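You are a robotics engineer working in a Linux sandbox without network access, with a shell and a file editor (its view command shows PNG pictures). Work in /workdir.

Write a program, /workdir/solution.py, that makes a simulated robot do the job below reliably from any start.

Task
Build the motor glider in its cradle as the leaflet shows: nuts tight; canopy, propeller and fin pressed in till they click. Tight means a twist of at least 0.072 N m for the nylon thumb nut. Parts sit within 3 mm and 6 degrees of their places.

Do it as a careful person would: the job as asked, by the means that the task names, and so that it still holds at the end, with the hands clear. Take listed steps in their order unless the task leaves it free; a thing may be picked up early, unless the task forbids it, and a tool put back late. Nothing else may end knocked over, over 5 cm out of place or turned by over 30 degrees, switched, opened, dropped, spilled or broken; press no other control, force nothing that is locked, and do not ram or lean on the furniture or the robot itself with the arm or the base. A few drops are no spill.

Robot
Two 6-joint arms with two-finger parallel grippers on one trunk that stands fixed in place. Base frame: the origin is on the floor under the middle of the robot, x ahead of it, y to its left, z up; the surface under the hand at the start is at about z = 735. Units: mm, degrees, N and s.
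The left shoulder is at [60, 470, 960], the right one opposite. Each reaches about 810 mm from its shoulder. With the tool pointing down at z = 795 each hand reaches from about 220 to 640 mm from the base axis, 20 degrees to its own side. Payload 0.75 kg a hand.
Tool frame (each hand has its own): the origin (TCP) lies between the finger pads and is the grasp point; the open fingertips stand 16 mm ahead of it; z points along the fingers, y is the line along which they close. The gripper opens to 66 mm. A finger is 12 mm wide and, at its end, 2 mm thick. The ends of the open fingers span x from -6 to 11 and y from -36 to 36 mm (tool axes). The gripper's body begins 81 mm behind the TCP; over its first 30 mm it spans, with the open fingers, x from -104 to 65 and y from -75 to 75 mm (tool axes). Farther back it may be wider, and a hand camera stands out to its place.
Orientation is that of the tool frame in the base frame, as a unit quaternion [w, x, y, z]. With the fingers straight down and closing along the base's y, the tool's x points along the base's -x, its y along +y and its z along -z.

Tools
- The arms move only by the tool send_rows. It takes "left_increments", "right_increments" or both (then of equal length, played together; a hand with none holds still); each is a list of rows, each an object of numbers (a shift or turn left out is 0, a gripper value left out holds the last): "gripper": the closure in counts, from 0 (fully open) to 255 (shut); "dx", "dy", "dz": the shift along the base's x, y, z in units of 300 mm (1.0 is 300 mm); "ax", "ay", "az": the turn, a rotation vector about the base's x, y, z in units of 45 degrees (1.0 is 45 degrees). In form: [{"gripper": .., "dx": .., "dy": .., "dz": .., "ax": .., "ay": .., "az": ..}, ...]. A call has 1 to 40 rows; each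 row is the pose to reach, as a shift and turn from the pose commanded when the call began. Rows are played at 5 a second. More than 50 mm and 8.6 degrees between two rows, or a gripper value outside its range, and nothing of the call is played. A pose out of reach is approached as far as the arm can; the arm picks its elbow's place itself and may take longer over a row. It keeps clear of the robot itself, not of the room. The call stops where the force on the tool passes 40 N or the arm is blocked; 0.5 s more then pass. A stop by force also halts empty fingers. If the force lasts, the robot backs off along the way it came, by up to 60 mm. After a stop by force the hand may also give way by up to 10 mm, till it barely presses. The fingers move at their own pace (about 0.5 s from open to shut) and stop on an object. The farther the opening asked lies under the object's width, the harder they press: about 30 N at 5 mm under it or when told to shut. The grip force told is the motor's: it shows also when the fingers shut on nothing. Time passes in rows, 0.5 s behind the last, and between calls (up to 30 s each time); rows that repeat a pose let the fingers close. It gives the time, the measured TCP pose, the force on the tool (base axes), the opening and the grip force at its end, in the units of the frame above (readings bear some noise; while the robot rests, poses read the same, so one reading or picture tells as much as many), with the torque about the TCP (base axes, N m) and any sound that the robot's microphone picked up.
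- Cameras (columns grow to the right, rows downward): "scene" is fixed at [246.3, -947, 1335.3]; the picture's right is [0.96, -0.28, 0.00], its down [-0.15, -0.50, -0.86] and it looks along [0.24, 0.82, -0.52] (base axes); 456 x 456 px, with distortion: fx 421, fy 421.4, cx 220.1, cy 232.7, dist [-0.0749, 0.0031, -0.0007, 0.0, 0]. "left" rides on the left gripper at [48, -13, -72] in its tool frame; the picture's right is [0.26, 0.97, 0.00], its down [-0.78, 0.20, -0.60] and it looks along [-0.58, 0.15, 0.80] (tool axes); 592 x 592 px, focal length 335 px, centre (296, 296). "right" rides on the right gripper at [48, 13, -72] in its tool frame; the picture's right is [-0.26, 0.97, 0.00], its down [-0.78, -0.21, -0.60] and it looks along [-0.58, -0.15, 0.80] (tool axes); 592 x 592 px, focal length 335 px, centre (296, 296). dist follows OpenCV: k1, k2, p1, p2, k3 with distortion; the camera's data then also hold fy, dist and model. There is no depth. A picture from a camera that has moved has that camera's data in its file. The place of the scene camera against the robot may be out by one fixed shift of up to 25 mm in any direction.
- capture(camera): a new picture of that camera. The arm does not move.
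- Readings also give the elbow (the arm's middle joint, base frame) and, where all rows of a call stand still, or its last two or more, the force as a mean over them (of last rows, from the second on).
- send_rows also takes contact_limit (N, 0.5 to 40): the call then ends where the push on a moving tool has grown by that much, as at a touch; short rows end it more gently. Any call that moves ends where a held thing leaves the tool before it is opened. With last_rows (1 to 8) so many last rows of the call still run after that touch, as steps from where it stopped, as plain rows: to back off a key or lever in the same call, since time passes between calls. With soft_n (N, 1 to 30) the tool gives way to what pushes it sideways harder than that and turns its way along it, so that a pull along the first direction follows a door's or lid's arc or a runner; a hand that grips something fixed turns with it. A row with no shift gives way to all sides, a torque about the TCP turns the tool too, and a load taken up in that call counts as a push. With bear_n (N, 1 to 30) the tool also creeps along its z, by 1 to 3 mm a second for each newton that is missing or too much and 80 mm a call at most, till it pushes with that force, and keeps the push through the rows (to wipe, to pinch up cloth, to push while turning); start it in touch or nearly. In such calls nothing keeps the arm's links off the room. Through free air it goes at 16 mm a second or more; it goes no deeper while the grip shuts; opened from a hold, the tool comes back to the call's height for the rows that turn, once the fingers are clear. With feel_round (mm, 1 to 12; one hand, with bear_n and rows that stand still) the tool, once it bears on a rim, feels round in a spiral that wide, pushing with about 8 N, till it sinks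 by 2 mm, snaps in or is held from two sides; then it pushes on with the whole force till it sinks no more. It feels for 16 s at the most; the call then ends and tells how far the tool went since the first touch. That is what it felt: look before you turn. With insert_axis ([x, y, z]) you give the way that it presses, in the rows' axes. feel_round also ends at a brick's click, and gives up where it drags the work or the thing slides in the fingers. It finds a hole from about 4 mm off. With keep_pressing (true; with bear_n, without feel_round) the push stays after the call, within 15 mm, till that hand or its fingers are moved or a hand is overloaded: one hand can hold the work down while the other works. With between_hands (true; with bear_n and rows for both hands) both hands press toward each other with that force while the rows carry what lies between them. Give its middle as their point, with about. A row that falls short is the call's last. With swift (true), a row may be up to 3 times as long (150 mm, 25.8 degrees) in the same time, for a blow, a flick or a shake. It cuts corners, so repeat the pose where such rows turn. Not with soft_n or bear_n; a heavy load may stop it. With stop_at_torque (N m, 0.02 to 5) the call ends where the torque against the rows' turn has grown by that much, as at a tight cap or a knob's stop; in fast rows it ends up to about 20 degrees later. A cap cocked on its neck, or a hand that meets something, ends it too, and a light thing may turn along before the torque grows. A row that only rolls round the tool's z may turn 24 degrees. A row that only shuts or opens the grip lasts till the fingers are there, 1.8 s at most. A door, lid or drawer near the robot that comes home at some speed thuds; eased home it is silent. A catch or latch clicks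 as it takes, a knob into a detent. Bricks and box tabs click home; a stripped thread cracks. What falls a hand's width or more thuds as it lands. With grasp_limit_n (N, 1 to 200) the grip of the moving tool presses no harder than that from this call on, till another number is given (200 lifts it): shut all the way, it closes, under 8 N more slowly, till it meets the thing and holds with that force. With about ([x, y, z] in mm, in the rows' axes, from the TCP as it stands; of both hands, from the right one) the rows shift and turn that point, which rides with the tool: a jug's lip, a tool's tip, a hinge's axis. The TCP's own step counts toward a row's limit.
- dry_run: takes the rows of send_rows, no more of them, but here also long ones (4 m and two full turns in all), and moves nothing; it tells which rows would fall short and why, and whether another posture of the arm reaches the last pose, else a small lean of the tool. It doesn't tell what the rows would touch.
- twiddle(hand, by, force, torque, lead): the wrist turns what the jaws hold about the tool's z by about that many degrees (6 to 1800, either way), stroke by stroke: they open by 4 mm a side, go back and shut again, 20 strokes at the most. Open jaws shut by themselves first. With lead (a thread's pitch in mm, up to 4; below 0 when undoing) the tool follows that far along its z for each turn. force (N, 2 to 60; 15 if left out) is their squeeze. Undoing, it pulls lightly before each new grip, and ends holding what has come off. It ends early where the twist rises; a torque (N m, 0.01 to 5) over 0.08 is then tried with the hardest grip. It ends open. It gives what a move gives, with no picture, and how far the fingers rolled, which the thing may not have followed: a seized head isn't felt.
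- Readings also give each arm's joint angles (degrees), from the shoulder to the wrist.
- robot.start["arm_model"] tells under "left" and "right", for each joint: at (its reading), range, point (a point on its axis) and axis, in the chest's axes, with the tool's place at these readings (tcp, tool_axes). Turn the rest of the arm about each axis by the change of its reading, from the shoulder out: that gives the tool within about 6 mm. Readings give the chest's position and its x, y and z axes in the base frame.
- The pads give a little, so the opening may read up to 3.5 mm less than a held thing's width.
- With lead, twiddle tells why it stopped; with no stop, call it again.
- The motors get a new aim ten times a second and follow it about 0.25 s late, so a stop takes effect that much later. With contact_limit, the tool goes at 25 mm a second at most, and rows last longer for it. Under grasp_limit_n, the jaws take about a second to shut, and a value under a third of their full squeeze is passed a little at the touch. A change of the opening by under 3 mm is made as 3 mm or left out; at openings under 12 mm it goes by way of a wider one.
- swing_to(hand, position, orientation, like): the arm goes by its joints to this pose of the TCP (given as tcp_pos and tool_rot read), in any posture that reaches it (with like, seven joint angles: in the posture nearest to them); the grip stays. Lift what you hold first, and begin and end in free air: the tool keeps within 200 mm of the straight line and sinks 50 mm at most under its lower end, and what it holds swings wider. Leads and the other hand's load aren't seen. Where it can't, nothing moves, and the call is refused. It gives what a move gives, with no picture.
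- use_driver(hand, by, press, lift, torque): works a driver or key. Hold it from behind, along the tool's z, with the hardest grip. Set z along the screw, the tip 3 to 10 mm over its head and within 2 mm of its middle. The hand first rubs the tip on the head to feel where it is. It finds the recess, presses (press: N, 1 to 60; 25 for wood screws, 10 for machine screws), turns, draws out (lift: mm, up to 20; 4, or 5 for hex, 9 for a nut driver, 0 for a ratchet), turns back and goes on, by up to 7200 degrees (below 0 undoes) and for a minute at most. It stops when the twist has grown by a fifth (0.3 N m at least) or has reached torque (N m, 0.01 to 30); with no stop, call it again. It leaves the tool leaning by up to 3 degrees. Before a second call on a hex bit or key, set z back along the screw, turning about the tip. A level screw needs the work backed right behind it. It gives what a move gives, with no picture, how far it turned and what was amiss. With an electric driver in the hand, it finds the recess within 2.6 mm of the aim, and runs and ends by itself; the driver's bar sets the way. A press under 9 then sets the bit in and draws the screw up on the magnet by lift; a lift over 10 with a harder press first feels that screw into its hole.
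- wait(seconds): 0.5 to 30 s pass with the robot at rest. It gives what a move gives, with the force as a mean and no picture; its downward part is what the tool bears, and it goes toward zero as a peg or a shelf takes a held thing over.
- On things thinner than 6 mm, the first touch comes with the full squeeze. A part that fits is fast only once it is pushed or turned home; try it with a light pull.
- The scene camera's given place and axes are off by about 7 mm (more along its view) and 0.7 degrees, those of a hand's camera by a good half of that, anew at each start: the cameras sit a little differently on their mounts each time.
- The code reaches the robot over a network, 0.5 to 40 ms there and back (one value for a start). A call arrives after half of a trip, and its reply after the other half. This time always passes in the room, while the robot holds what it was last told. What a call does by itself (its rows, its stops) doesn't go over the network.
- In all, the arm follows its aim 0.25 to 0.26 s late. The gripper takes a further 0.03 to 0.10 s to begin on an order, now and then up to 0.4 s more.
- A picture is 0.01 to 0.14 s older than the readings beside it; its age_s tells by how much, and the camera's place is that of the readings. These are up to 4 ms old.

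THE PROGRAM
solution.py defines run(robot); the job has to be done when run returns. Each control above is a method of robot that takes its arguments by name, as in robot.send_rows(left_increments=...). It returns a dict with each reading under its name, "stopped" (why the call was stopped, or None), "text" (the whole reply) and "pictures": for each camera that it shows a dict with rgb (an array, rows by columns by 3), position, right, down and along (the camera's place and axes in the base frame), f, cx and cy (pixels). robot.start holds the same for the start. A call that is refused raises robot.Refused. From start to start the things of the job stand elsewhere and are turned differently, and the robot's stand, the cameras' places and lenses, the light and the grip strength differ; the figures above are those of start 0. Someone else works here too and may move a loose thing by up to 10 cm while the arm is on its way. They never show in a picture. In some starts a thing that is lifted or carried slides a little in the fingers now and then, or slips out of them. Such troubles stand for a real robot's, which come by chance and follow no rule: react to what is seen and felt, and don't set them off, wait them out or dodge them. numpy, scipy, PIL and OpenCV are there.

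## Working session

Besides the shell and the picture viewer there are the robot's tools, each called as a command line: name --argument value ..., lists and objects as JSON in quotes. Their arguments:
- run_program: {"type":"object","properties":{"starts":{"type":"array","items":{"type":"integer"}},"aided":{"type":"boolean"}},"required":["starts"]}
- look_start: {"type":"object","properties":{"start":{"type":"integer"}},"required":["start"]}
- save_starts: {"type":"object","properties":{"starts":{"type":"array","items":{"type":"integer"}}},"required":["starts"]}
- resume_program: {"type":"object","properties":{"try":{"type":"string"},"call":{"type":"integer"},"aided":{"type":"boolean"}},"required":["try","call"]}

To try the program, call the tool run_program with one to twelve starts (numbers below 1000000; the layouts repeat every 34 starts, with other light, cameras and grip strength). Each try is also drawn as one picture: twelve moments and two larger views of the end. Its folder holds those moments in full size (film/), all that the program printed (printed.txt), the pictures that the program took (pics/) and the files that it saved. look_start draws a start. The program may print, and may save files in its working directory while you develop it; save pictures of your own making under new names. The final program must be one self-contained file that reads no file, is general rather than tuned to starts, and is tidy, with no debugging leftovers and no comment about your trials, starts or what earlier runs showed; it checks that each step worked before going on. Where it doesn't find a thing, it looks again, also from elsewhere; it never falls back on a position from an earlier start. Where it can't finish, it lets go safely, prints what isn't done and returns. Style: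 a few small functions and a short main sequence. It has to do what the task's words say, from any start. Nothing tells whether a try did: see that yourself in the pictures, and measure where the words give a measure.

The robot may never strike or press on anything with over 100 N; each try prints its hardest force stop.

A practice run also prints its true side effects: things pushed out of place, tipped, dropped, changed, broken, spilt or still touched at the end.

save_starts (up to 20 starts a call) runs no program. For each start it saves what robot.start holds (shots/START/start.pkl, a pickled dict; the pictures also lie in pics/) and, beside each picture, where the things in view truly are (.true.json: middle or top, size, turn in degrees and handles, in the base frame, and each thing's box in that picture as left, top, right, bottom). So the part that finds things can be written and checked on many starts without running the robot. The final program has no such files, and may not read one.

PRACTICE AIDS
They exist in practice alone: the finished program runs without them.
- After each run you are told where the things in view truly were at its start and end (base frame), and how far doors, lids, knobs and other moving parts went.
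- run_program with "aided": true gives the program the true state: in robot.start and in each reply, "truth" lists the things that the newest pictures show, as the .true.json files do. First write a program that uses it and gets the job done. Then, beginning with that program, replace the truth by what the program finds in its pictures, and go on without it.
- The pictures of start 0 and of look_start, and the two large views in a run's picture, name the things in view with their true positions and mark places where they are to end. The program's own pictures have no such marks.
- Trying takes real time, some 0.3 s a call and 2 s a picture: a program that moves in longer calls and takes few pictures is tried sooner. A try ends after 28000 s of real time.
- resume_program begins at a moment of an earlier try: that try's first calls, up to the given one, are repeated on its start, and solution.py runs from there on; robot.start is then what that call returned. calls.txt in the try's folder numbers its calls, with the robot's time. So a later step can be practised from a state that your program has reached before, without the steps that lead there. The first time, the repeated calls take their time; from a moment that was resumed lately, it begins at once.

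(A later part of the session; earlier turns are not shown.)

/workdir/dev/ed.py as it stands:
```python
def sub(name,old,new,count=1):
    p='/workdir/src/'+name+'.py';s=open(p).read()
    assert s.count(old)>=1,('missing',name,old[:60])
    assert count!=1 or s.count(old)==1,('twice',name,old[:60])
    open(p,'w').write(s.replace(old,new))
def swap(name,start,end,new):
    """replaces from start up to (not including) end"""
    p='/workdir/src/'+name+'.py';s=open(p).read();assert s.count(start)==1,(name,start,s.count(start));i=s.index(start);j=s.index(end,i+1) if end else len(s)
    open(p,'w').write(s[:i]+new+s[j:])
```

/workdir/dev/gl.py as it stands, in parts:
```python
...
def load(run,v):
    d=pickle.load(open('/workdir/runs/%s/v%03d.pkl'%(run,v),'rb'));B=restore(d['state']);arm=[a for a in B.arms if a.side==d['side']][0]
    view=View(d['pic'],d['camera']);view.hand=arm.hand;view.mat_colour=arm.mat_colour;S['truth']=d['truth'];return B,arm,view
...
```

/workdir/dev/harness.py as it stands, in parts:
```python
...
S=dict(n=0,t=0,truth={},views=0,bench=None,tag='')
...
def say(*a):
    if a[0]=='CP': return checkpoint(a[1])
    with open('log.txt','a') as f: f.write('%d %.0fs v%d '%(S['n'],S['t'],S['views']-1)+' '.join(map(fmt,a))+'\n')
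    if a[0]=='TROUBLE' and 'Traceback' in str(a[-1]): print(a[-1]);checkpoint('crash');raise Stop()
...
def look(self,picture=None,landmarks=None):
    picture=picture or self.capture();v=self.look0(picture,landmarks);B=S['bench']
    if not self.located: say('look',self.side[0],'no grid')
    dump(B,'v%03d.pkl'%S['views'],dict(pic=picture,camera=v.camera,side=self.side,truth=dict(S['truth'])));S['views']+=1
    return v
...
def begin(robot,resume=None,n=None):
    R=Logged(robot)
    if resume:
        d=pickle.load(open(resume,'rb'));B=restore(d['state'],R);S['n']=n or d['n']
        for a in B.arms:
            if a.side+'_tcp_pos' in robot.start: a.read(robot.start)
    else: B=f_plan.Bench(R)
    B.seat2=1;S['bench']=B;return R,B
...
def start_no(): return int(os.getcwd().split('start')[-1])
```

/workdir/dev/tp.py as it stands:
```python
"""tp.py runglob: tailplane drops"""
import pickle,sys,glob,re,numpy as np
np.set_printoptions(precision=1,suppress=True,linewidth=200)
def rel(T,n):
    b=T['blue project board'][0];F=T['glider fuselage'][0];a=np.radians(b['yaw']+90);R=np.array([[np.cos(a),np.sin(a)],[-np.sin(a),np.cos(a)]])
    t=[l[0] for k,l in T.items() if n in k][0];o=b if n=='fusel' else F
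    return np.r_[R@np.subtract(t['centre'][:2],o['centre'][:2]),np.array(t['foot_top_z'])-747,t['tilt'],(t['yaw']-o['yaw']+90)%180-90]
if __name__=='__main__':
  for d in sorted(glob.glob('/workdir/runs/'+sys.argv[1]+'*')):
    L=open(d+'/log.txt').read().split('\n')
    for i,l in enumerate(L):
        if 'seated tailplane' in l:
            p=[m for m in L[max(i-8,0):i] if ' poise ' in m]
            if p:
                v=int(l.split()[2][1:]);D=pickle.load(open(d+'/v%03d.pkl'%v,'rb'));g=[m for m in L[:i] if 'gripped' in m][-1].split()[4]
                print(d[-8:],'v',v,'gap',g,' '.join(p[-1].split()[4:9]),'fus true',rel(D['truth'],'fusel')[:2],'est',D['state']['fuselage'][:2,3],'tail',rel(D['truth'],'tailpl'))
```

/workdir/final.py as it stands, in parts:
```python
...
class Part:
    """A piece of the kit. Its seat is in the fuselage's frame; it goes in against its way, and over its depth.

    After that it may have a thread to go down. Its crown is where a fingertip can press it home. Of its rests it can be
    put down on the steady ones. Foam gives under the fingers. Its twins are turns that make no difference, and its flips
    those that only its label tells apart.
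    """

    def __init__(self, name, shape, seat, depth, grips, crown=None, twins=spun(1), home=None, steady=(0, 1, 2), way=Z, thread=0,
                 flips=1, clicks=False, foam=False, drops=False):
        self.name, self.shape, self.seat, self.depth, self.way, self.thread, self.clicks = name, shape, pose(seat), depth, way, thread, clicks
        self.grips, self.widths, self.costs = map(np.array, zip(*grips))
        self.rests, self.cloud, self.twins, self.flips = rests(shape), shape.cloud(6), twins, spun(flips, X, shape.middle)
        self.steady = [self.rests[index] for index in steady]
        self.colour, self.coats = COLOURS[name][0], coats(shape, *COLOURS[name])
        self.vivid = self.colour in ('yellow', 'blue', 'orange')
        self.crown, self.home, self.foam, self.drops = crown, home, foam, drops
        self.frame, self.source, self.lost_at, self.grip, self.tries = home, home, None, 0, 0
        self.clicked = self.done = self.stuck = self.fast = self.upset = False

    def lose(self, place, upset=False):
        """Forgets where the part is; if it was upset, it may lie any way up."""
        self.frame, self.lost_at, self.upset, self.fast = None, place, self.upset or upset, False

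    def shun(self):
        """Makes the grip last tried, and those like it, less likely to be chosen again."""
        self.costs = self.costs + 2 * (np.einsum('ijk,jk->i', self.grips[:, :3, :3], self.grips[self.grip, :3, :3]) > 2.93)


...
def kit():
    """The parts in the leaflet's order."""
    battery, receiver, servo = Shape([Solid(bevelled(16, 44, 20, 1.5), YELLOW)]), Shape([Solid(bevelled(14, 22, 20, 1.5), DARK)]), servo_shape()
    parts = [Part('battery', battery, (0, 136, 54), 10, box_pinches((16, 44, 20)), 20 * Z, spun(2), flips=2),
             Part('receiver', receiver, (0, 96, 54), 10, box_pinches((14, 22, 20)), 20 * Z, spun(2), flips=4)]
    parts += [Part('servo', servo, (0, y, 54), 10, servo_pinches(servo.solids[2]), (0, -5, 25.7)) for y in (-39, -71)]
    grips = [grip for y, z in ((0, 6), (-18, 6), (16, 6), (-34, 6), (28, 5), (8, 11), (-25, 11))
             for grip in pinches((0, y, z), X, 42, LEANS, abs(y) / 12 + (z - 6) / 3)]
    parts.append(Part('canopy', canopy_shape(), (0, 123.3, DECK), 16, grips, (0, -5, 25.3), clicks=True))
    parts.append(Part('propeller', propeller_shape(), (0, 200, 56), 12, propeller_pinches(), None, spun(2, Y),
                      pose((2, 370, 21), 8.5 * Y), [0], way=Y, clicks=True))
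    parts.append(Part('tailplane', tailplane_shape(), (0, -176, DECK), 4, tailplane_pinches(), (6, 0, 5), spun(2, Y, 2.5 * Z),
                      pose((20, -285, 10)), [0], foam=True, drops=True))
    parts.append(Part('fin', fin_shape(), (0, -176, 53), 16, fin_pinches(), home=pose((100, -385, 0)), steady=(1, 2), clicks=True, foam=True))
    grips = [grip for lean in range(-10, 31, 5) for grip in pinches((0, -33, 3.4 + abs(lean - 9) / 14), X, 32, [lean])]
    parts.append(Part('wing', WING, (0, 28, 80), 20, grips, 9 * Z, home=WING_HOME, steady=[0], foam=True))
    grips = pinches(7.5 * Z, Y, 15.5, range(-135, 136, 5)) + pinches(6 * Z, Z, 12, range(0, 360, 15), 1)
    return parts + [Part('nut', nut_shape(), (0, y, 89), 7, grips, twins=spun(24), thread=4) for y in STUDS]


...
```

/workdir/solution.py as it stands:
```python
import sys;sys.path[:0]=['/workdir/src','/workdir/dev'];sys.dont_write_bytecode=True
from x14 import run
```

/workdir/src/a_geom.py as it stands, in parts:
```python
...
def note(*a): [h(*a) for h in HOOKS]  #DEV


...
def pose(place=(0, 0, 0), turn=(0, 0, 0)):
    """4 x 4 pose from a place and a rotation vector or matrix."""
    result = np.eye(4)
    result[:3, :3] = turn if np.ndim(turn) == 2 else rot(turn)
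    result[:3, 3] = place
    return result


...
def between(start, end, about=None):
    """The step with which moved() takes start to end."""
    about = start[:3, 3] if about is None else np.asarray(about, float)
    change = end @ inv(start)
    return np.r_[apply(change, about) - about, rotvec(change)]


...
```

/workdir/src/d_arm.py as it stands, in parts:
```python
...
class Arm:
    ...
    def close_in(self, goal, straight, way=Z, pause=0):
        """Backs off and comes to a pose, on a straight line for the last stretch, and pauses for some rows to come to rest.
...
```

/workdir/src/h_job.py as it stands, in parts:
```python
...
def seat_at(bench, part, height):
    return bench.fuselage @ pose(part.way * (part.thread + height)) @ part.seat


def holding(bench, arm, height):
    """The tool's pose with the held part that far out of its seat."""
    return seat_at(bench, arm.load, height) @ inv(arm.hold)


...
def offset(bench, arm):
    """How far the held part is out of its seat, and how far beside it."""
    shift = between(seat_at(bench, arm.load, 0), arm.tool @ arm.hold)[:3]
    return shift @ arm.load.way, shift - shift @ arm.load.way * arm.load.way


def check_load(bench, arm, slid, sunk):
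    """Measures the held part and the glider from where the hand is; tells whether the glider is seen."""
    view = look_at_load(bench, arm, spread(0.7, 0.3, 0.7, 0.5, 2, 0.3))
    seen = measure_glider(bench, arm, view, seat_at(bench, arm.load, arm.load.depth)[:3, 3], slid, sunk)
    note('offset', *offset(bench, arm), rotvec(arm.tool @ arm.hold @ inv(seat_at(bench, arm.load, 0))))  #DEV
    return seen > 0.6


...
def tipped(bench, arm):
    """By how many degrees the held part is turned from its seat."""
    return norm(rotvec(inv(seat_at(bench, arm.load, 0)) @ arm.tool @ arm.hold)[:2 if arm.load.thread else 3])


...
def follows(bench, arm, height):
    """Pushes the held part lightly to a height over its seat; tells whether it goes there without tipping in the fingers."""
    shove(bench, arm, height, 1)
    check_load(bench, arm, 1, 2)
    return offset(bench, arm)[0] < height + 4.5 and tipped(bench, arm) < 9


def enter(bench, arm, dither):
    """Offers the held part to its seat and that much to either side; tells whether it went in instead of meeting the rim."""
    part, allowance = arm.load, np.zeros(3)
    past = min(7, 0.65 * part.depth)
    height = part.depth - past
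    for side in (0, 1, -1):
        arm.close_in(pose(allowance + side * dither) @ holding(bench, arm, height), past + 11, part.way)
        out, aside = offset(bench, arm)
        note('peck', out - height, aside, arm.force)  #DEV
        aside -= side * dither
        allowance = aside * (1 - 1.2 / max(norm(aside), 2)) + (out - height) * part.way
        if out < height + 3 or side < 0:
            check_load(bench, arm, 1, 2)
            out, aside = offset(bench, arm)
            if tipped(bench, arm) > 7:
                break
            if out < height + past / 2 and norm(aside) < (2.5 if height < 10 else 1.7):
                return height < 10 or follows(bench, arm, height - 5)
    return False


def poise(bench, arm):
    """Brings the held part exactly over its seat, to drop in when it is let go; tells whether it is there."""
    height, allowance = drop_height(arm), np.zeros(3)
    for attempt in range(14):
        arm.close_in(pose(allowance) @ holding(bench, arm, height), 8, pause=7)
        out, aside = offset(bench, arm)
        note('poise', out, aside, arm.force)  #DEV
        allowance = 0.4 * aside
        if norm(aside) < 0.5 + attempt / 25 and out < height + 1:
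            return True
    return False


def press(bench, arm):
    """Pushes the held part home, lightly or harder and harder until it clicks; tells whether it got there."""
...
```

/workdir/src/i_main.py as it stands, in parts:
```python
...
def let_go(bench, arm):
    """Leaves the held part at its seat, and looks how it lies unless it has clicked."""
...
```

View /workdir/pics/m.png

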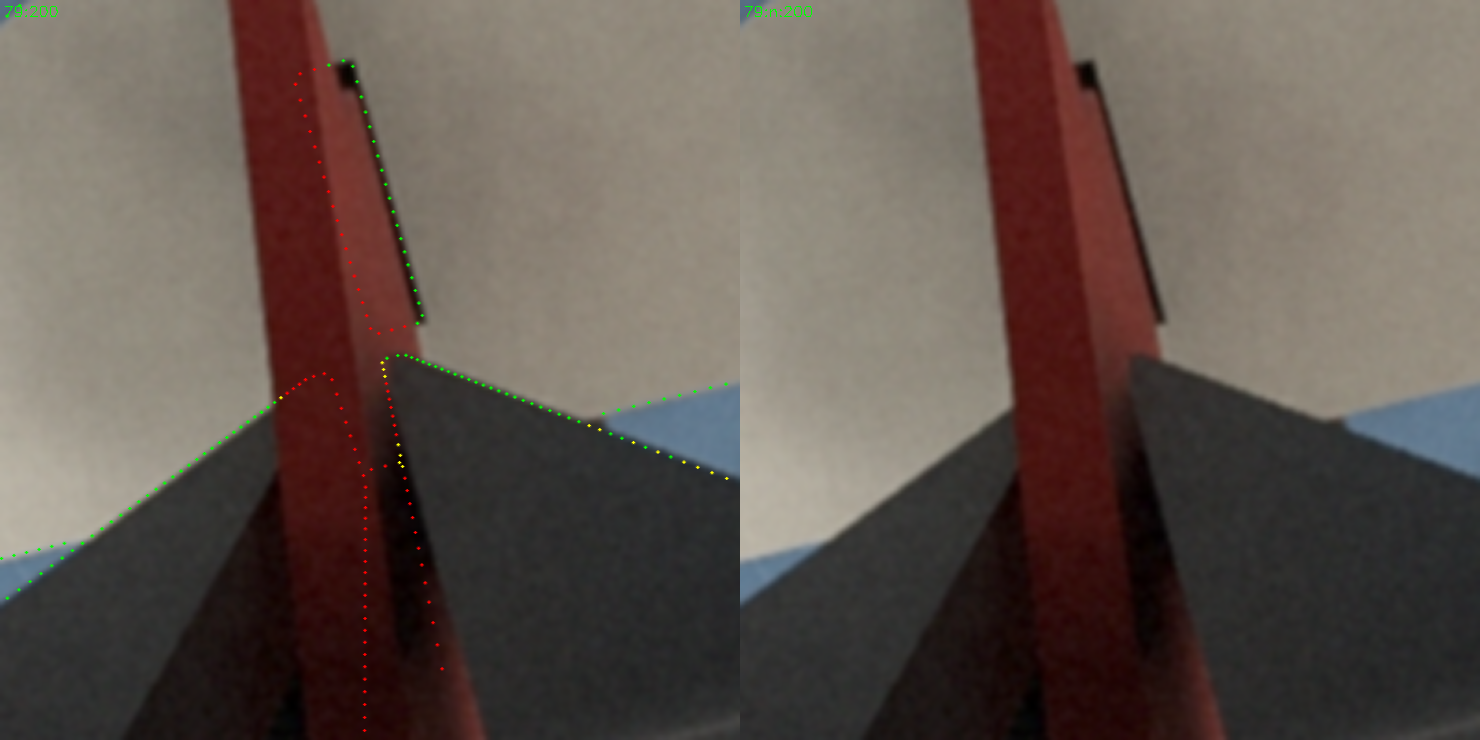

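```bash
cd /workdir; cp -r src src_bak14; cat dev/ed.py; cd dev; python - <<'EOF'
from ed import *
sub('h_job',"return seat_at(bench, arm.load, height) @ inv(arm.hold)\n","return seat_at(bench, arm.load, height) @ inv(arm.hold) @ pose(arm.load.bias)\n")
sub('h_job',"shift = between(seat_at(bench, arm.load, 0), arm.tool @ arm.hold)[:3]","shift = between(holding(bench, arm, 0) @ arm.hold, arm.tool @ arm.hold)[:3]")
swap('h_job','def enter(','def poise(','''def enter(bench, arm, dither):
    """Offers the held part to its seat and that much to either side; tells whether it went in instead of meeting the rim.

    The fin would bring the tailplane out with it, so it counts as in once its tab has caught at all.
    """
    part, allowance, snags = arm.load, np.zeros(3), arm.load.name == 'fin'
    past = min(7, 0.65 * part.depth)
    height = part.depth - past
    for side in (0, 1, -1):
        arm.close_in(pose(allowance + side * dither) @ holding(bench, arm, height), past + 11, part.way)
        out, aside = offset(bench, arm)
        note('peck', out - height, aside, arm.force)  #DEV
        if out < height + 3 or side < 0 or snags:
            seen = check_load(bench, arm, 1, 2)
            out, aside = offset(bench, arm)
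            if tipped(bench, arm) > 7 or (snags and not seen):
                break
            if out < part.depth - (1.6 if snags else past / 2) and norm(aside) < (2.5 if height < 10 else 1.7):
                return height < 10 or follows(bench, arm, height - 5)
        aside -= side * dither
        allowance = aside * (1 - 1.2 / max(norm(aside), 2)) + (out - height) * part.way
    return False


''')
sub('e_kit','''those that only its label tells apart.
''','''those that only its label tells apart. Its bias is how far off the camera sees it in the hand, in the tool's axes.
''')
sub('e_kit',"flips=1, clicks=False, foam=False, drops=False):","flips=1, bias=0 * X, clicks=False, foam=False, drops=False):")
sub('e_kit',"self.crown, self.home, self.foam, self.drops = crown, home, foam, drops","self.crown, self.home, self.bias, self.foam, self.drops = crown, home, bias, foam, drops")
sub('e_kit',"home=pose((100, -385, 0)), steady=(1, 2), clicks=True, foam=True))","home=pose((100, -385, 0)), steady=(1, 2),\n                      bias=(0.35, 0.6, 0), clicks=True, foam=True))")
EOF
grep -n "def pose" -A10 ../src/a_geom.py; grep -n "def swap" -A8 ed.py; sed -n '/def enter/,/def poise/p' ../src/h_job.py | tail -8; cd ..; grep -n -E "v8[89] |v90 " runs/055_start244/log.txt | cut -c1-140 | head -20; sed -n 318,323p runs/055_start244/calls.txt | cut -c1-200
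```

```text
def sub(name,old,new,count=1):
    p='/workdir/src/'+name+'.py';s=open(p).read()
    assert s.count(old)>=1,('missing',name,old[:60])
    assert count!=1 or s.count(old)==1,('twice',name,old[:60])
    open(p,'w').write(s.replace(old,new))
def swap(name,start,end,new):
    """replaces from start up to (not including) end"""
    p='/workdir/src/'+name+'.py';s=open(p).read();assert s.count(start)==1,(name,start,s.count(start));i=s.index(start);j=s.index(end,i+1) if end else len(s)
    open(p,'w').write(s[:i]+new+s[j:])
39:def pose(place=(0, 0, 0), turn=(0, 0, 0)):
40-    """4 x 4 pose from a place and a rotation vector or matrix."""
41-    result = np.eye(4)
42-    result[:3, :3] = turn if np.ndim(turn) == 2 else rot(turn)
43-    result[:3, 3] = place
44-    return result
45-
46-
47-def apply(frame, points):
48-    return np.asarray(points, float) @ frame[:3, :3].T + frame[:3, 3]
49-
--
62:def poses(places, turns):
63-    """Many poses at once, from places and rotation vectors."""
64-    result = np.tile(np.eye(4), (len(turns), 1, 1))
65-    result[:, :3, :3], result[:, :3, 3] = Rotation.from_rotvec(turns, degrees=True).as_matrix(), places
66-    return result
67-
68-
69-def between(start, end, about=None):
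70-    """The step with which moved() takes start to end."""
71-    about = start[:3, 3] if about is None else np.asarray(about, float)
72-    change = end @ inv(start)
6:def swap(name,start,end,new):
7-    """replaces from start up to (not including) end"""
8-    p='/workdir/src/'+name+'.py';s=open(p).read();assert s.count(start)==1,(name,start,s.count(start));i=s.index(start);j=s.index(end,i+1) if end else len(s)
9-    open(p,'w').write(s[:i]+new+s[j:])
            if out < part.depth - (1.6 if snags else past / 2) and norm(aside) < (2.5 if height < 10 else 1.7):
                return height < 10 or follows(bench, arm, height - 5)
        aside -= side * dither
        allowance = aside * (1 - 1.2 / max(norm(aside), 2)) + (out - height) * part.way
    return False


def poise(bench, arm):
598:317 733s v88 load fin [(97, 108)] [ 0. 0.09 -0.04 -0.81 0.02 0.13]
599:317 733s v88 glider [(230, 253)] [-1.43 -0.74 -0.02 0. 0.15 -0.38]
600:317 733s v88 offset 49.89 [ 6.01 -6.02 0. ] [-0.57 -0.02 -0.04]
601:318 736s v88 rehearsed [ 1.08 4.93 5.98 0.21 -0.83 0.25]
602:319 740s v88 rehearsed [-0.97 -1.1 -0.27 -0.03 0.22 -0.24]
603:320 740s v88 look r new [-0.04 -1.55 -0.12 0.29 -0.08 0.11] res [-0.1 -0.94 -0.16 0.17 -0.04 0.08]
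604:320 740s v89 load fin [(106, 111)] [-0.05 0.14 0.03 -0.06 -0.07 -0.09]
605:320 740s v89 glider [(248, 278)] [-1.38 -1.16 0.31 0. 0.28 -0.34]
606:320 740s v89 offset 22.50 [-1.08 -0.93 0. ] [ 0.17 0.11 -0.18]
607:320 740s v89 CHECKPOINT over7 320
608:321 743s v89 peck 3.61 [0.99 1.07 0. ] [-1.8 -0.2 5.7]
609:322 747s v89 peck 6.01 [1.75 0.81 0. ] [-2.8 -1.5 10.6]
610:323 751s v89 !!  {'heard': 'pop'}
611:323 751s v89 peck 6.41 [ 0.51 -0.63 0. ] [-1.3 -1.5 10. ]
612:324 751s v89 look r new [-0.32 0.28 -0.07 -0.05 -0.03 -0.07] res [-0.11 0.16 -0.02 -0.03 -0.02 -0.02]
613:324 751s v90 load fin [(76, 99), (76, 99)] [ 0.02 0.02 -0.17 -0.79 0.21 0.18]
614:324 751s v90 glider [(35, 290), (45, 295)] [ 0.28 -2.62 1.95 -0.04 -0.4 0.37]
615:324 751s v90 offset 15.51 [-0.11 -0.68 0. ] [-0.15 0.82 -0.27]
616:325 753s v90 !!  {'heard': 'snap'}
617:326 753s v90 look r new [ 0.15 0.32 0.03 -0.05 0.03 0.01] res [ 0.05 0.12 0.03 -0.02 0.01 -0.01]
318 736.4 s send_rows
319 739.6 s send_rows
320 739.6 s capture
321 743.3 s send_rows
322 747.0 s send_rows
323 750.8 s send_rows
```

```bash
cd /workdir; cat > dev/x20.py <<'EOF'
from harness import *
import i_main
from i_main import *
from tp import rel
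FILES={244:'055_start244/v089.pkl',240:'055_start240/v089.pkl',213:'051_start213/v095.pkl',277:'053_start277/v021.pkl'}
def tell(w): say('TRUTH',w,'tail',rel(S['truth'],'tailpl'),'fin',rel(S['truth'],'fin'))
def run(robot):
    R,B=begin(robot,'/workdir/runs/'+FILES[start_no()]);S['limit']=robot.start['time']+120
    arm=B.arms[1];p=arm.load
    try:
        seen=check_load(B,arm,1,2);tell('first');out,aside=offset(B,arm)
        if out<14.4 or enter(B,arm,0*X):
            ok=press(B,arm);check_load(B,arm,1,2);tell(('pressed',ok))
            if ok: let_go(B,arm);arm.look()
        tell('end')
    except (Stop,Trouble) as e: say('STOPPED',e)
EOF
sed -i 's/from x[0-9]* import/from x20 import/' solution.py; grep -n "def rel" -A6 dev/tp.py; sed -n 346,349p runs/051_start213/calls.txt;  sed -n 74,77p runs/053_start277/calls.txt
```

```text
4:def rel(T,n):
5-    b=T['blue project board'][0];F=T['glider fuselage'][0];a=np.radians(b['yaw']+90);R=np.array([[np.cos(a),np.sin(a)],[-np.sin(a),np.cos(a)]])
6-    t=[l[0] for k,l in T.items() if n in k][0];o=b if n=='fusel' else F
7-    return np.r_[R@np.subtract(t['centre'][:2],o['centre'][:2]),np.array(t['foot_top_z'])-747,t['tilt'],(t['yaw']-o['yaw']+90)%180-90]
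8-if __name__=='__main__':
9-  for d in sorted(glob.glob('/workdir/runs/'+sys.argv[1]+'*')):
10-    L=open(d+'/log.txt').read().split('\n')
346 688.4 s send_rows
347 692.1 s send_rows
348 695.8 s send_rows
349 695.8 s capture
74 148.8 s capture
75 152.5 s send_rows
76 156.2 s send_rows
77 159.9 s send_rows
```

resume_program --try "055_start244" --call 321 --aided true

```text
start 244: the program ran to its end; ended at 750 s after 8 calls; force stops 0; side effects: none; picture: runs/056_start244/film.png
truly, at the start (base frame, mm): slim battery middle [423.0, 212.0, 757.0], turned -67.0 degrees; glider receiver middle [529.0, 69.0, 757.0], turned -49.0 degrees; tail servo middle [407.0, -199.0, 760.0], turned -68.0 degrees; tail servo middle [312.0, -448.0, 760.0], turned 48.0 degrees; glider wing middle [340.0, -70.0, 769.0], turned 0.0 degrees; glider tailplane middle [475.0, -354.0, 759.0], turned -90.0 degrees; glider canopy middle [519.0, 189.0, 759.0], turned 94.0 degrees; nylon thumb nut middle [557.0, 301.0, 753.0], turned -88.0 degrees; glider fin middle [555.0, -458.0, 789.0], turned -90.0 degrees; glider propeller middle [457.0, 311.0, 768.0], turned -180.0 degrees; glider fuselage middle [470.0, -74.0, 815.0], turned -90.0 degrees; blue project board middle [455.0, -70.0, 771.0], turned -90.0 degrees
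truly, at the end (base frame, mm): slim battery middle [402.0, 74.0, 811.0], turned 90.0 degrees; tail servo middle [402.0, -132.0, 814.0], turned -90.0 degrees; tail servo middle [402.0, -100.0, 814.0], turned -90.0 degrees; glider wing middle [275.0, -62.0, 769.0], turned 0.0 degrees; glider tailplane middle [403.0, -237.0, 813.0], turned -90.0 degrees; glider canopy middle [401.0, 61.0, 823.0], turned -90.0 degrees; nylon thumb nut middle [494.0, 310.0, 753.0], turned -89.0 degrees; nylon thumb nut middle [349.0, -452.0, 753.0], turned -131.0 degrees; glider fin middle [402.0, -241.0, 842.0], turned -90.0 degrees; glider propeller middle [401.0, 149.0, 803.0], turned -180.0 degrees; blue project board middle [386.0, -62.0, 771.0], turned -90.0 degrees; glider fuselage middle [402.0, -65.0, 815.0], turned -90.0 degrees; drone prop middle [710.0, 664.0, 953.0], turned 1.0 degrees
```

```bash
cd /workdir; cut -c1-170 runs/056_start244/log.txt | grep -v look
```

```text
321 0s v0 load fin [(95, 96)] [-0.1 0. -0. -0.2 -0.1 -0. ]
321 0s v0 glider [(263, 295)] [-0.3 -0.5 -0.6 -0.3 0.3 -0.7]
321 0s v0 offset 12.72 [0.7 0.6 0. ] [ 0.6 -0.1 0.4]
321 0s v0 TRUTH first tail [ 1. -172. 63. 69. 0. 0.] fin [ 1. -175. 64. 148. 0. 0.]
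322 745s v0 push 0.30 1.44 [ 1.4 -0.4 0. ] [-0.9 0.3 10.2]
323 746s v0 !!  {'heard': 'snap'}
323 746s v0 push 2.80 0.44 [1.5 0.2 0. ] [-1.4 -0.2 13.5]
325 747s v1 load fin [(96, 97)] [ 0. 0. -0. -0.2 -0. -0. ]
325 747s v1 glider [(273, 294)] [ 0.9 -0.6 -0.1 0.1 0.2 -0. ]
325 747s v1 offset 0.74 [0. 0.3 0. ] [-0.2 -0.1 -0.6]
325 747s v1 TRUTH ('pressed', True) tail [ 1. -172. 64. 69. 0. 0.] fin [ 1. -176. 53. 137. 0. 0.]
328 750s v2 TRUTH end tail [ 1. -172. 64. 69. 0. 0.] fin [ 0. -176. 53. 137. 0. 0.]
```

resume_program --try "055_start240" --call 316 --aided true

```text
start 240: the program ran to its end; ended at 691 s after 8 calls; force stops 0; side effects: none; picture: runs/057_start240/film.png
truly, at the start (base frame, mm): slim battery middle [465.0, 162.0, 757.0], turned -52.0 degrees; glider receiver middle [597.0, 331.0, 757.0], turned -3.0 degrees; tail servo middle [318.0, -300.0, 760.0], turned 7.0 degrees; tail servo middle [492.0, -206.0, 760.0], turned 156.0 degrees; glider wing middle [390.0, -70.0, 769.0], turned 0.0 degrees; glider tailplane middle [525.0, -354.0, 759.0], turned -90.0 degrees; glider canopy middle [571.0, 193.0, 759.0], turned 167.0 degrees; nylon thumb nut middle [576.0, -409.0, 753.0], turned 80.0 degrees; glider fin middle [605.0, -458.0, 789.0], turned -90.0 degrees; glider propeller middle [507.0, 311.0, 768.0], turned -180.0 degrees; glider fuselage middle [520.0, -74.0, 815.0], turned -90.0 degrees; blue project board middle [505.0, -70.0, 771.0], turned -90.0 degrees
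truly, at the end (base frame, mm): slim battery middle [440.0, 70.0, 811.0], turned 91.0 degrees; glider receiver middle [441.0, 30.0, 811.0], turned 91.0 degrees; tail servo middle [443.0, -136.0, 814.0], turned -90.0 degrees; tail servo middle [442.0, -104.0, 814.0], turned -89.0 degrees; glider wing middle [314.0, -66.0, 769.0], turned 1.0 degrees; glider tailplane middle [443.0, -240.0, 813.0], turned -90.0 degrees; glider canopy middle [441.0, 58.0, 823.0], turned -90.0 degrees; nylon thumb nut middle [507.0, -402.0, 753.0], turned 81.0 degrees; glider fin middle [443.0, -244.0, 842.0], turned -90.0 degrees; glider propeller middle [440.0, 146.0, 803.0], turned -180.0 degrees; blue project board middle [426.0, -65.0, 771.0], turned -89.0 degrees; glider fuselage middle [442.0, -69.0, 815.0], turned -90.0 degrees; carbon arm middle [249.0, 634.0, 952.0], turned 3.0 degrees
```

resume_program --try "053_start277" --call 76 --aided true

```text
start 277: the program ran to its end; ended at 168 s after 10 calls; force stops 0; side effects: none; picture: runs/058_start277/film.png
truly, at the start (base frame, mm): slim battery middle [544.0, 440.0, 753.0], turned 118.0 degrees; glider receiver middle [746.0, 358.0, 757.0], turned -102.0 degrees; tail servo middle [530.0, -357.0, 760.0], turned -171.0 degrees; tail servo middle [425.0, -465.0, 760.0], turned 89.0 degrees; glider wing middle [440.0, -20.0, 769.0], turned 0.0 degrees; glider tailplane middle [575.0, -304.0, 759.0], turned -90.0 degrees; glider canopy middle [606.0, 279.0, 759.0], turned 92.0 degrees; nylon thumb nut middle [608.0, 175.0, 753.0], turned 88.0 degrees; nylon thumb nut middle [625.0, -150.0, 753.0], turned 38.0 degrees; glider fin middle [655.0, -408.0, 789.0], turned -90.0 degrees;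 glider propeller middle [557.0, 361.0, 768.0], turned -180.0 degrees; glider fuselage middle [570.0, -24.0, 815.0], turned -90.0 degrees; blue project board middle [555.0, -20.0, 771.0], turned -90.0 degrees
truly, at the end (base frame, mm): slim battery middle [499.0, 467.0, 743.0], turned 34.0 degrees; glider receiver middle [597.0, 365.0, 757.0], turned -100.0 degrees; tail servo middle [408.0, -357.0, 760.0], turned -169.0 degrees; tail servo middle [307.0, -468.0, 760.0], turned 91.0 degrees; glider wing middle [305.0, -23.0, 769.0], turned 2.0 degrees; glider tailplane middle [441.0, -195.0, 813.0], turned -88.0 degrees; glider canopy middle [460.0, 282.0, 759.0], turned 94.0 degrees; nylon thumb nut middle [466.0, 178.0, 753.0], turned 90.0 degrees; nylon thumb nut middle [495.0, -146.0, 753.0], turned 40.0 degrees; glider fin middle [441.0, -198.0, 842.0], turned -88.0 degrees; glider propeller middle [406.0, 361.0, 768.0], turned -178.0 degrees; blue project board middle [418.0, -19.0, 771.0], turned -88.0 degrees; glider fuselage middle [434.0, -23.0, 815.0], turned -88.0 degrees; carbon arm middle [299.0, 684.0, 952.0], turned 3.0 degrees; racing drone middle [508.0, 781.0, 963.0], turned -2.0 degrees; drone prop middle [696.0, 709.0, 953.0], turned -7.0 degrees
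```

```bash
cd /workdir; for r in 057_start240 058_start277; do cut -c1-170 runs/$r/log.txt | grep -v look; done
```

```text
316 0s v0 load fin [(87, 95)] [ 0. -0. -0.2 0.2 0.3 0. ]
316 0s v0 glider [(273, 301)] [-0.1 -0.2 0.1 0.5 -0.3 -0. ]
316 0s v0 offset 11.41 [0.8 0.7 0. ] [ 0.5 -0.6 0.5]
316 0s v0 TRUTH first tail [ -1. -171. 64. 69. 0. 0.] fin [ -1.1 -175. 61. 146. 1. -1. ]
317 686s v0 push 0.30 0.02 [-0.4 -0.3 0. ] [-1.7 -1.4 7.3]
318 687s v0 !!  {'heard': 'snap'}
318 687s v0 push 2.80 -1.19 [-0.2 -0.6 0. ] [-0.5 1.1 10.2]
320 688s v1 load fin [(86, 96)] [ 0.2 0. -0.1 -0. -0. 0.1]
320 688s v1 glider [(266, 287), (266, 287)] [-0.6 -0.5 -0.3 0.4 0.3 -0.5]
320 688s v1 offset 1.38 [0.4 0.3 0. ] [ 0.3 -0.8 0.8]
320 688s v1 TRUTH ('pressed', True) tail [ -2. -171. 64. 69. 0. 0.] fin [ -2.1 -175. 53. 137. 1. 0. ]
323 691s v2 TRUTH end tail [ -2. -171. 64. 69. 0. 0.] fin [ -2.1 -175. 53. 137. 0. 0. ]
75 0s v0 load fin [(68, 69)] [-0.2 0. -0. 0.2 0.9 -0. ]
75 0s v0 glider [(259, 288), (259, 288)] [ 2.1 -0.3 -2.8 0.3 -0.2 0.5]
75 0s v0 offset 16.82 [-1. 0.5 0. ] [ 1.2 -0.3 -0. ]
75 0s v0 TRUTH first tail [ 2. -172.2 61. 67. 0. 0. ] fin [ 0.9 -176.1 66. 150. 1. -1. ]
76 160s v0 peck -4.09 [-0.3 -0.1 0. ] [-0.2 0. 4.7]
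77 160s v1 load fin [(71, 71)] [ 0.2 0. -0. -0.3 -1.1 0.1]
77 160s v1 glider [(258, 286)] [ 1.2 -1.1 -0. 0. -0.2 -0.1]
77 160s v1 offset 2.25 [0.5 0.4 0. ] [-1. -0.2 0.5]
78 162s v1 push 0.30 1.88 [0.9 0.9 0. ] [-1. -0.5 12.6]
79 163s v1 !!  {'heard': 'snap'}
79 163s v1 push 2.80 0.84 [0.5 0.4 0. ] [ 0.6 2.1 11.1]
81 164s v2 load fin [(70, 70)] [-0.1 -0. -0.1 0.1 0.8 -0.1]
81 164s v2 glider [(259, 285)] [ 1.5 -0.9 -0.1 0.1 -0. -0. ]
81 164s v2 offset 1.26 [0.2 0.8 0. ] [ 1. -0.5 0.2]
81 164s v2 TRUTH ('pressed', True) tail [ 1. -172.1 64. 69. 0. 0. ] fin [ 0.9 -175.1 53. 137. 0. 0. ]
84 168s v3 TRUTH end tail [ 1. -172.1 64. 69. 0. 0. ] fin [ 0.9 -175.1 53. 137. 0. 0. ]
```

```bash
cd /workdir; for r in 055_start248 055_start263 055_start253; do echo "== $r"; grep -n -E 'TROUBLE|CHECKPOINT done|thud|left the' runs/$r/log.txt | cut -c1-170; done
```

```text
== 055_start248
508:114 273s v41 CHECKPOINT done0 114
523:127 305s v44 !! stopped in row 16 (left hand): the held thing left the tool; the commanded pose is now the measured one {'heard': 'thud'}
524:127 305s v44 TROUBLE install stopped in row 16 (left hand): the held thing left the tool; the commanded pose is now the measured one
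627:169 377s v58 CHECKPOINT done1 169
660:192 419s v65 CHECKPOINT done2 192
692:214 457s v72 CHECKPOINT done3 214
727:241 512s v78 CHECKPOINT done4 241
811:332 750s v96 CHECKPOINT done5 332
843:356 804s v102 CHECKPOINT done6 356
889:395 876s v111 CHECKPOINT done7 395
964:449 980s v128 CHECKPOINT done8 449
1038:516 1143s v143 !! stopped in row 16 (left hand): the held thing left the tool; the commanded pose is now the measured one {}
1049:525 1154s v146 TROUBLE install the nut is not seen in its seat
1163:596 1390s v160 CHECKPOINT done9 596
1176:607 1410s v163 !! stopped in row 5 (left hand): the held thing left the tool; the commanded pose is now the measured one {}
1177:607 1410s v163 TROUBLE install stopped in row 5 (left hand): the held thing left the tool; the commanded pose is now the measured one
1254:676 1645s v175 !! stopped in row 16 (left hand): the held thing left the tool; the commanded pose is now the measured one {}
1280:706 1699s v178 CHECKPOINT done10 706
== 055_start263
346:100 215s v31 CHECKPOINT done0 100
379:123 257s v38 CHECKPOINT done1 123
411:146 297s v45 CHECKPOINT done2 146
444:168 336s v52 CHECKPOINT done3 168
501:209 410s v62 CHECKPOINT done4 209
572:284 555s v77 CHECKPOINT done5 284
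605:310 616s v83 CHECKPOINT done6 310
636:331 654s v89 CHECKPOINT done7 331
694:370 736s v101 CHECKPOINT done8 370
913:657 1478s v129 CHECKPOINT done9 657
1001:734 1629s v148 TROUBLE install the nut is not seen in its seat
== 055_start253
373:93 211s v32 CHECKPOINT done0 93
377:95 217s v33 TROUBLE install the receiver is not where it was
472:166 350s v51 CHECKPOINT done1 166
508:192 402s v58 CHECKPOINT done2 192
541:214 441s v65 TROUBLE install the servo does not sit right
625:249 508s v76 CHECKPOINT done3 249
659:274 560s v82 CHECKPOINT done4 274
714:328 669s v93 CHECKPOINT done5 328
745:352 723s v99 CHECKPOINT done6 352
778:375 763s v105 CHECKPOINT done7 375
816:401 810s v113 CHECKPOINT done8 401
894:479 1076s v123 CHECKPOINT done9 479
975:567 1372s v133 !! stopped in row 8 (left hand): the held thing left the tool; the commanded pose is now the measured one {}
```

```bash
cd /workdir; sed -n 694,1075p runs/055_start263/log.txt | grep -v -E ' look |rehearsed|glider \[' | cut -c1-150 | awk 'NR<=150'
```

```text
370 736s v101 CHECKPOINT done8 370
372 741s v102 seated canopy (75, 85) (91, 91) [ 1.05 -0.12 0.4 0.11 -0.72 0.21]
378 754s v103 tamp 4.00 [0.15 0. 0.16] [-0.3 0.5 6.7]
379 755s v103 tamp 6.50 [-0.18 0.13 -0.05] [-0.4 1.5 10.4]
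380 756s v103 !!  {'heard': 'snap'}
380 756s v103 tamp 9.00 [-0.17 0.29 -0.69] [ 0.6 -1. 11.2]
384 760s v104 seated canopy (137, 171) (151, 173) [ 0.49 0.02 0.37 -0.05 -0.32 0.33]
384 760s v104 PLAN nut left 54 True 0.00 0.64 [11.34 56.13 88.75]
386 764s v105 measure nut [(36, 36)] [-0.32 -0.16 0. -0. 0.01 0.94]
389 770s v106 measure nut [(59, 60)] [-0.03 -0.04 -0.02 0.02 -0.02 2.95]
390 773s v106 arrived [-0.87 1. -0.35 0.08 0.1 0.09] [-1. 1.1 0.4]
392 774s v106 gripped 14.60 21.30 15.50 [-0.73 0.88 -0.35] [-1.7 1.5 0.6]
393 774s v107 load nut [(42, 43)] [-0.49 0.14 0.06 -0.05 -0.14 -0.28]
393 774s v107 lift [0. 0. 0.] 30
397 784s v108 load nut [(44, 44)] [-0.13 -0.04 0.05 -0.04 -0.8 -0. ]
397 784s v108 offset 41.43 [-2.28 1.3 0. ] [-1.05 0.61 -1.48]
407 810s v110 arrived [-0.26 -0.49 -2.37 -0.28 0.28 -0.18] [-0.1 0.4 0.9]
408 813s v110 arrived [ 0.17 0.07 1.49 0.48 -0.14 0.28] [0.1 0.4 0.6]
409 816s v110 !!  {'heard': 'pop'}
413 822s v110 slid back 5.76
420 836s v112 arrived [ 0.6 -0.37 0.72 -0.02 -0.15 0.03] [0.7 0. 0.8]
425 844s v112 slid back 2.17
432 858s v114 arrived [ 0.12 0.72 3.11 -0.09 -0.42 0.02] [0.6 0.7 1.3]
433 861s v114 arrived [ 0.38 -0.27 -1.45 0.27 0.15 0.08] [ 0.4 0.6 -0.2]
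438 869s v114 slid back 1.16
444 883s v116 load nut [(42, 43)] [-0.18 0.01 0.02 -0.03 -0.21 0. ]
444 883s v116 offset 36.19 [0.75 2.44 0. ] [-0.4 0.9 0.01]
447 889s v117 load nut [(42, 43)] [ 0.1 -0.04 -0.1 -0.01 0.34 0. ]
447 889s v117 offset 13.68 [-0.42 -0.26 0. ] [-0.19 -0.4 0.01]
447 889s v117 CHECKPOINT over9 447
448 893s v117 peck -0.72 [0.01 1.18 0. ] [-0.4 1.4 1.1]
449 893s v118 load nut [(42, 43)] [ 0.1 -0.04 -0.12 -0.04 0.03 -0. ]
449 893s v118 offset 1.51 [-0.03 1.31 0. ] [-0.28 -0. 0.17]
452 896s v119 seated nut (43, 60) (54, 60) [-0.74 1.12 3.54 -2.1 0.95 2.37]
452 896s v119 CHECKPOINT on9 452
454 902s v120 seated nut (45, 58) (52, 58) [ 0.48 -0.47 3.24 -1.25 1.45 1.03]
458 912s v120 arrived [-0.01 0.09 -0.4 0.07 0.07 -0.1 ] [ 0. -0.4 0.1]
458 912s v120 straddle left 0.10 [3.24 0.68 1.92] [16.74 1.68 -0.05]
459 924s v120 strokes 15.40 4.10 [13.9 53.58 89.94] [-2.4 1.4 0.5]
460 938s v120 strokes 14.60 4.70 [15.3 52.89 89.05] [ 3. -1.4 3.3]
461 950s v120 strokes 14.60 4.70 [15.47 52.96 89.24] [ 0.5 -0.1 5.5]
462 962s v120 strokes 14.60 4.40 [15.41 52.7 90.32] [0.5 0.8 5.5]
463 976s v120 strokes 14.60 4.00 [15.26 52.82 88.75] [ 2.8 -2.3 3.6]
464 988s v120 strokes 15.40 5.00 [15.47 52.34 88.63] [ 2.6 -1.7 3.8]
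466 994s v120 twist {'stop_at_torque': 0.09} False 20.09 0.05 15.10 13.60
467 1006s v120 strokes 14.60 4.60 [14.34 53.95 88.83] [ 0.4 0.7 -0.1]
469 1012s v120 twist {'stop_at_torque': 0.09} False 19.54 0.04 14.30 11.70
470 1025s v120 strokes 14.60 5.00 [15.63 54.35 88.9 ] [ 1.4 -0.9 5.6]
472 1031s v120 twist {'stop_at_torque': 0.09} False 19.71 0.05 14.30 11.50
473 1044s v120 strokes 15.10 4.40 [14.49 54.48 88.9 ] [ 1.7 -0.2 3.3]
475 1047s v120 !! stopped in row 3 (left hand): the torque grew by the amount asked; the commanded pose is now the measured one {}
475 1047s v120 twist {'stop_at_torque': 0.09} True -15.80 -0.05 14.60 11.60
480 1053s v121 seated nut (54, 60) (55, 60) [-0.62 0.72 -0.25 0.2 -0.13 -0.02]
484 1064s v121 arrived [-1.16 -0.19 0.27 -0.1 0.04 0.08] [ 1.1 -0.7 0.7]
484 1064s v121 straddle left 0.11 [-0.26 0.96 0.24] [15.03 -0.7 -0.29]
486 1069s v121 twist {'stop_at_torque': 0.14} False 19.03 0.13 14.60 12.70
488 1074s v121 twist {'stop_at_torque': 0.14} False 20.01 0.16 14.60 12.70
490 1080s v121 twist {'stop_at_torque': 0.14} False 20.21 0.16 14.60 12.40
492 1086s v121 twist {'stop_at_torque': 0.14} False 20.05 0.04 14.30 12.20
494 1091s v121 twist {'stop_at_torque': 0.14} False 19.65 0.14 14.60 11.60
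496 1096s v121 twist {'stop_at_torque': 0.14} False 19.97 0.04 14.60 11.00
498 1103s v121 twist {'stop_at_torque': 0.14} False 19.61 0.18 14.60 11.60
500 1108s v121 twist {'stop_at_torque': 0.14} False 20.28 0.08 14.00 11.40
502 1113s v121 twist {} False 20.13 0.08 14.30 10.30
507 1119s v122 seated nut (55, 60) (56, 60) [-0.94 0.55 -0.26 -0.29 -0.08 -0.07]
511 1129s v122 arrived [-0.24 0.38 -0.12 0.05 0.02 0.24] [ 0.4 -0.6 0.9]
511 1129s v122 straddle left 0.06 [-0.25 1.09 0.3 ] [15.37 -1.19 -0.01]
513 1134s v122 twist {'stop_at_torque': 0.14} False 19.09 0.12 15.40 13.10
515 1140s v122 twist {'stop_at_torque': 0.14} False 20.41 0.05 14.60 12.70
517 1146s v122 twist {'stop_at_torque': 0.14} False 19.74 0.13 14.80 12.50
519 1153s v122 twist {'stop_at_torque': 0.14} False 19.81 0.15 14.60 11.90
521 1159s v122 twist {'stop_at_torque': 0.14} False 20.01 0.14 15.10 12.40
523 1165s v122 twist {'stop_at_torque': 0.14} False 19.93 0.14 14.80 12.90
525 1170s v122 twist {'stop_at_torque': 0.14} False 19.98 0.14 14.80 12.30
527 1176s v122 twist {'stop_at_torque': 0.14} False 20.24 0.12 14.60 12.10
529 1180s v122 twist {} False 19.76 0.17 14.60 11.60
534 1186s v123 seated nut (50, 60) (52, 58) [-0.88 0.56 -0.26 -0.36 -0.09 0.03]
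538 1197s v123 arrived [-1.37 -0.26 0.07 -0.18 -0.1 -0.27] [ 0.1 -0.2 0.9]
538 1197s v123 straddle left 0.20 [-0.26 1.04 0.37] [15.23 -0.93 -0.06]
540 1202s v123 !! stopped in row 8 (left hand): the torque grew by the amount asked; the commanded pose is now the measured one {}
540 1202s v123 twist {'stop_at_torque': 0.09} True 10.96 -0.07 14.30 12.10
545 1207s v124 seated nut (55, 60) (55, 60) [-0.67 0.79 -0.3 -0.23 -0.18 0.08]
549 1218s v124 arrived [ 0.04 0.95 -0.24 0.14 0.05 -0.17] [ 0.7 -1.2 0.3]
549 1218s v124 straddle left 0.14 [-0.29 1.04 0.29] [14.42 -0.8 -0.42]
551 1223s v124 twist {'stop_at_torque': 0.14} False 19.62 0.06 14.60 12.90
553 1228s v124 twist {'stop_at_torque': 0.14} False 19.37 0.14 14.60 11.10
555 1235s v124 twist {'stop_at_torque': 0.14} False 20.33 0.04 14.30 12.20
557 1240s v124 twist {'stop_at_torque': 0.14} False 19.88 0.14 14.60 12.50
559 1245s v124 twist {'stop_at_torque': 0.14} False 19.64 0.17 14.60 12.70
561 1250s v124 twist {'stop_at_torque': 0.14} False 20.09 0.16 14.60 12.00
563 1255s v124 twist {'stop_at_torque': 0.14} False 20.05 0.15 14.60 12.40
565 1261s v124 twist {'stop_at_torque': 0.14} False 20.17 0.05 14.30 10.90
567 1266s v124 twist {} False 19.30 0.18 13.70 10.90
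572 1271s v125 seated nut (55, 60) (55, 60) [-0.83 0.6 -0.34 -0.24 -0.21 -0.06]
576 1281s v125 arrived [-0.34 0.14 -0.84 0.31 0.14 -0.14] [-0.2 -0.6 1.6]
576 1281s v125 straddle left 0.34 [-0.33 1.03 0.32] [14.51 -1.19 -0.16]
578 1287s v125 twist {'stop_at_torque': 0.14} False 19.32 0.07 14.60 11.10
580 1294s v125 twist {'stop_at_torque': 0.14} False 20.28 0.07 14.30 10.90
582 1301s v125 twist {'stop_at_torque': 0.14} False 19.97 0.11 14.00 10.50
584 1307s v125 twist {'stop_at_torque': 0.14} False 19.88 0.04 14.30 10.50
586 1312s v125 !! stopped in row 5 (left hand): the torque grew by the amount asked; the commanded pose is now the measured one {}
586 1312s v125 twist {'stop_at_torque': 0.14} True -1.62 -0.09 14.30 11.90
588 1318s v125 twist {'stop_at_torque': 0.14} False 19.17 0.13 15.40 13.20
590 1324s v125 twist {'stop_at_torque': 0.14} False 20.11 0.08 15.40 12.00
592 1331s v125 twist {'stop_at_torque': 0.14} False 20.22 0.03 15.40 11.80
594 1336s v125 twist {} False 19.33 0.04 15.40 12.60
599 1342s v126 seated nut (55, 60) (54, 58) [-0.75 0.55 -0.28 -0.29 -0.15 0.08]
603 1352s v126 arrived [-0.38 1.12 0.62 0.03 -0.12 0.44] [ 0.7 -0.1 0.5]
603 1352s v126 straddle left 0.12 [-0.28 0.93 0.32] [15.33 0.08 -0.05]
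605 1356s v126 !! stopped in row 5 (left hand): the torque grew by the amount asked; the commanded pose is now the measured one {}
605 1356s v126 twist {'stop_at_torque': 0.09} True -1.12 -0.07 14.30 12.10
610 1362s v127 seated nut (56, 60) (56, 60) [-0.88 0.54 -0.32 -0.22 -0.2 -0.06]
614 1372s v127 arrived [-0.04 0.44 0.16 0.02 -0.15 0.12] [ 0.7 -0.3 0.9]
614 1372s v127 straddle left 0.15 [-0.31 1.04 0.3 ] [15.3 -1.08 0.03]
616 1378s v127 twist {'stop_at_torque': 0.14} False 19.31 0.05 15.40 12.70
618 1383s v127 !! stopped in row 5 (left hand): the torque grew by the amount asked; the commanded pose is now the measured one {}
618 1383s v127 twist {'stop_at_torque': 0.14} True 2.45 -0.01 14.60 12.60
620 1389s v127 twist {'stop_at_torque': 0.14} False 19.28 0.06 14.80 12.60
622 1395s v127 twist {'stop_at_torque': 0.14} False 19.71 0.08 15.10 13.70
624 1401s v127 twist {'stop_at_torque': 0.14} False 20.16 0.06 14.80 13.50
626 1407s v127 twist {'stop_at_torque': 0.14} False 19.93 0.04 15.10 13.60
628 1414s v127 twist {'stop_at_torque': 0.14} False 20.47 0.07 15.40 12.40
630 1420s v127 twist {'stop_at_torque': 0.14} False 19.35 0.14 15.40 13.80
632 1425s v127 twist {} False 20.36 0.05 15.40 12.40
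637 1430s v128 seated nut (56, 60) (56, 60) [-0.93 0.51 -0.28 -0.24 -0.03 -0.03]
641 1440s v128 arrived [ 1.17 -0.44 0.84 -0.26 -0.17 0.04] [ 0.6 -0.1 1.7]
641 1440s v128 straddle left 0.31 [-0.28 1.06 0.24] [15.26 -0.67 0.03]
643 1447s v128 twist {'stop_at_torque': 0.14} False 19.48 0.10 15.40 12.70
645 1453s v128 twist {'stop_at_torque': 0.14} False 20.14 0.06 15.40 12.50
647 1459s v128 twist {'stop_at_torque': 0.14} False 20.02 0.04 15.40 12.70
649 1464s v128 !! stopped in row 6 (left hand): the torque grew by the amount asked; the commanded pose is now the measured one {}
649 1464s v128 twist {'stop_at_torque': 0.14} True -1.30 -0.07 14.60 12.30
651 1468s v128 !! stopped in row 6 (left hand): the torque grew by the amount asked; the commanded pose is now the measured one {}
651 1468s v128 twist {'stop_at_torque': 0.14} True -1.22 -0.09 14.30 11.40
653 1473s v128 twist {} False 18.81 0.11 15.40 13.90
657 1478s v129 seated nut (56, 60) (56, 60) [-0.92 0.59 -0.31 -0.18 -0.19 0.04]
657 1478s v129 CHECKPOINT done9 657
659 1480s v130 seated canopy (75, 88) (91, 92) [-1.6 -0.49 2.79 0.69 4.83 -0.24]
665 1493s v131 tamp 4.00 [-0.12 0.34 -1.97] [0.5 0.2 5.1]
666 1494s v131 tamp 6.50 [ 0.1 0.38 -2.19] [ 1.5 -0.7 11.2]
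667 1495s v131 tamp 9.00 [-0.02 0.34 -2.17] [ 2.1 -0.3 12.4]
668 1496s v131 tamp 11.50 [-0.1 0.47 -2.19] [ 1.4 -1.3 11.6]
669 1498s v131 tamp 14.00 [-0.1 0.47 -2.19] [ 1.6 0.3 14.9]
670 1499s v131 tamp 16.50 [-0.24 0.57 -2.19] [ 1.8 -0.8 18.9]
674 1503s v132 seated canopy (139, 174) (131, 171) [-0.47 0.32 -0.21 0.13 0.85 -0.47]
677 1510s v133 seated fin (50, 50) (63, 64) [ 0.36 -0.1 0.24 0.16 0.13 -0.19]
679 1514s v134 measure fin [(67, 68)] [-0.48 0.21 0.07 0.29 -0.27 -0.12]
682 1521s v135 measure fin [(81, 81)] [-0.03 -0.11 0.92 -0.6 -0.06 0.13]
683 1526s v135 arrived [-1.48 0.19 -0.31 0.15 -0.03 0.6 ] [0.7 0.2 0.4]
685 1527s v135 gripped 3.90 21.20 5.00 [-1.11 -0.35 -0.7 ] [0. 0. 2.9]
```

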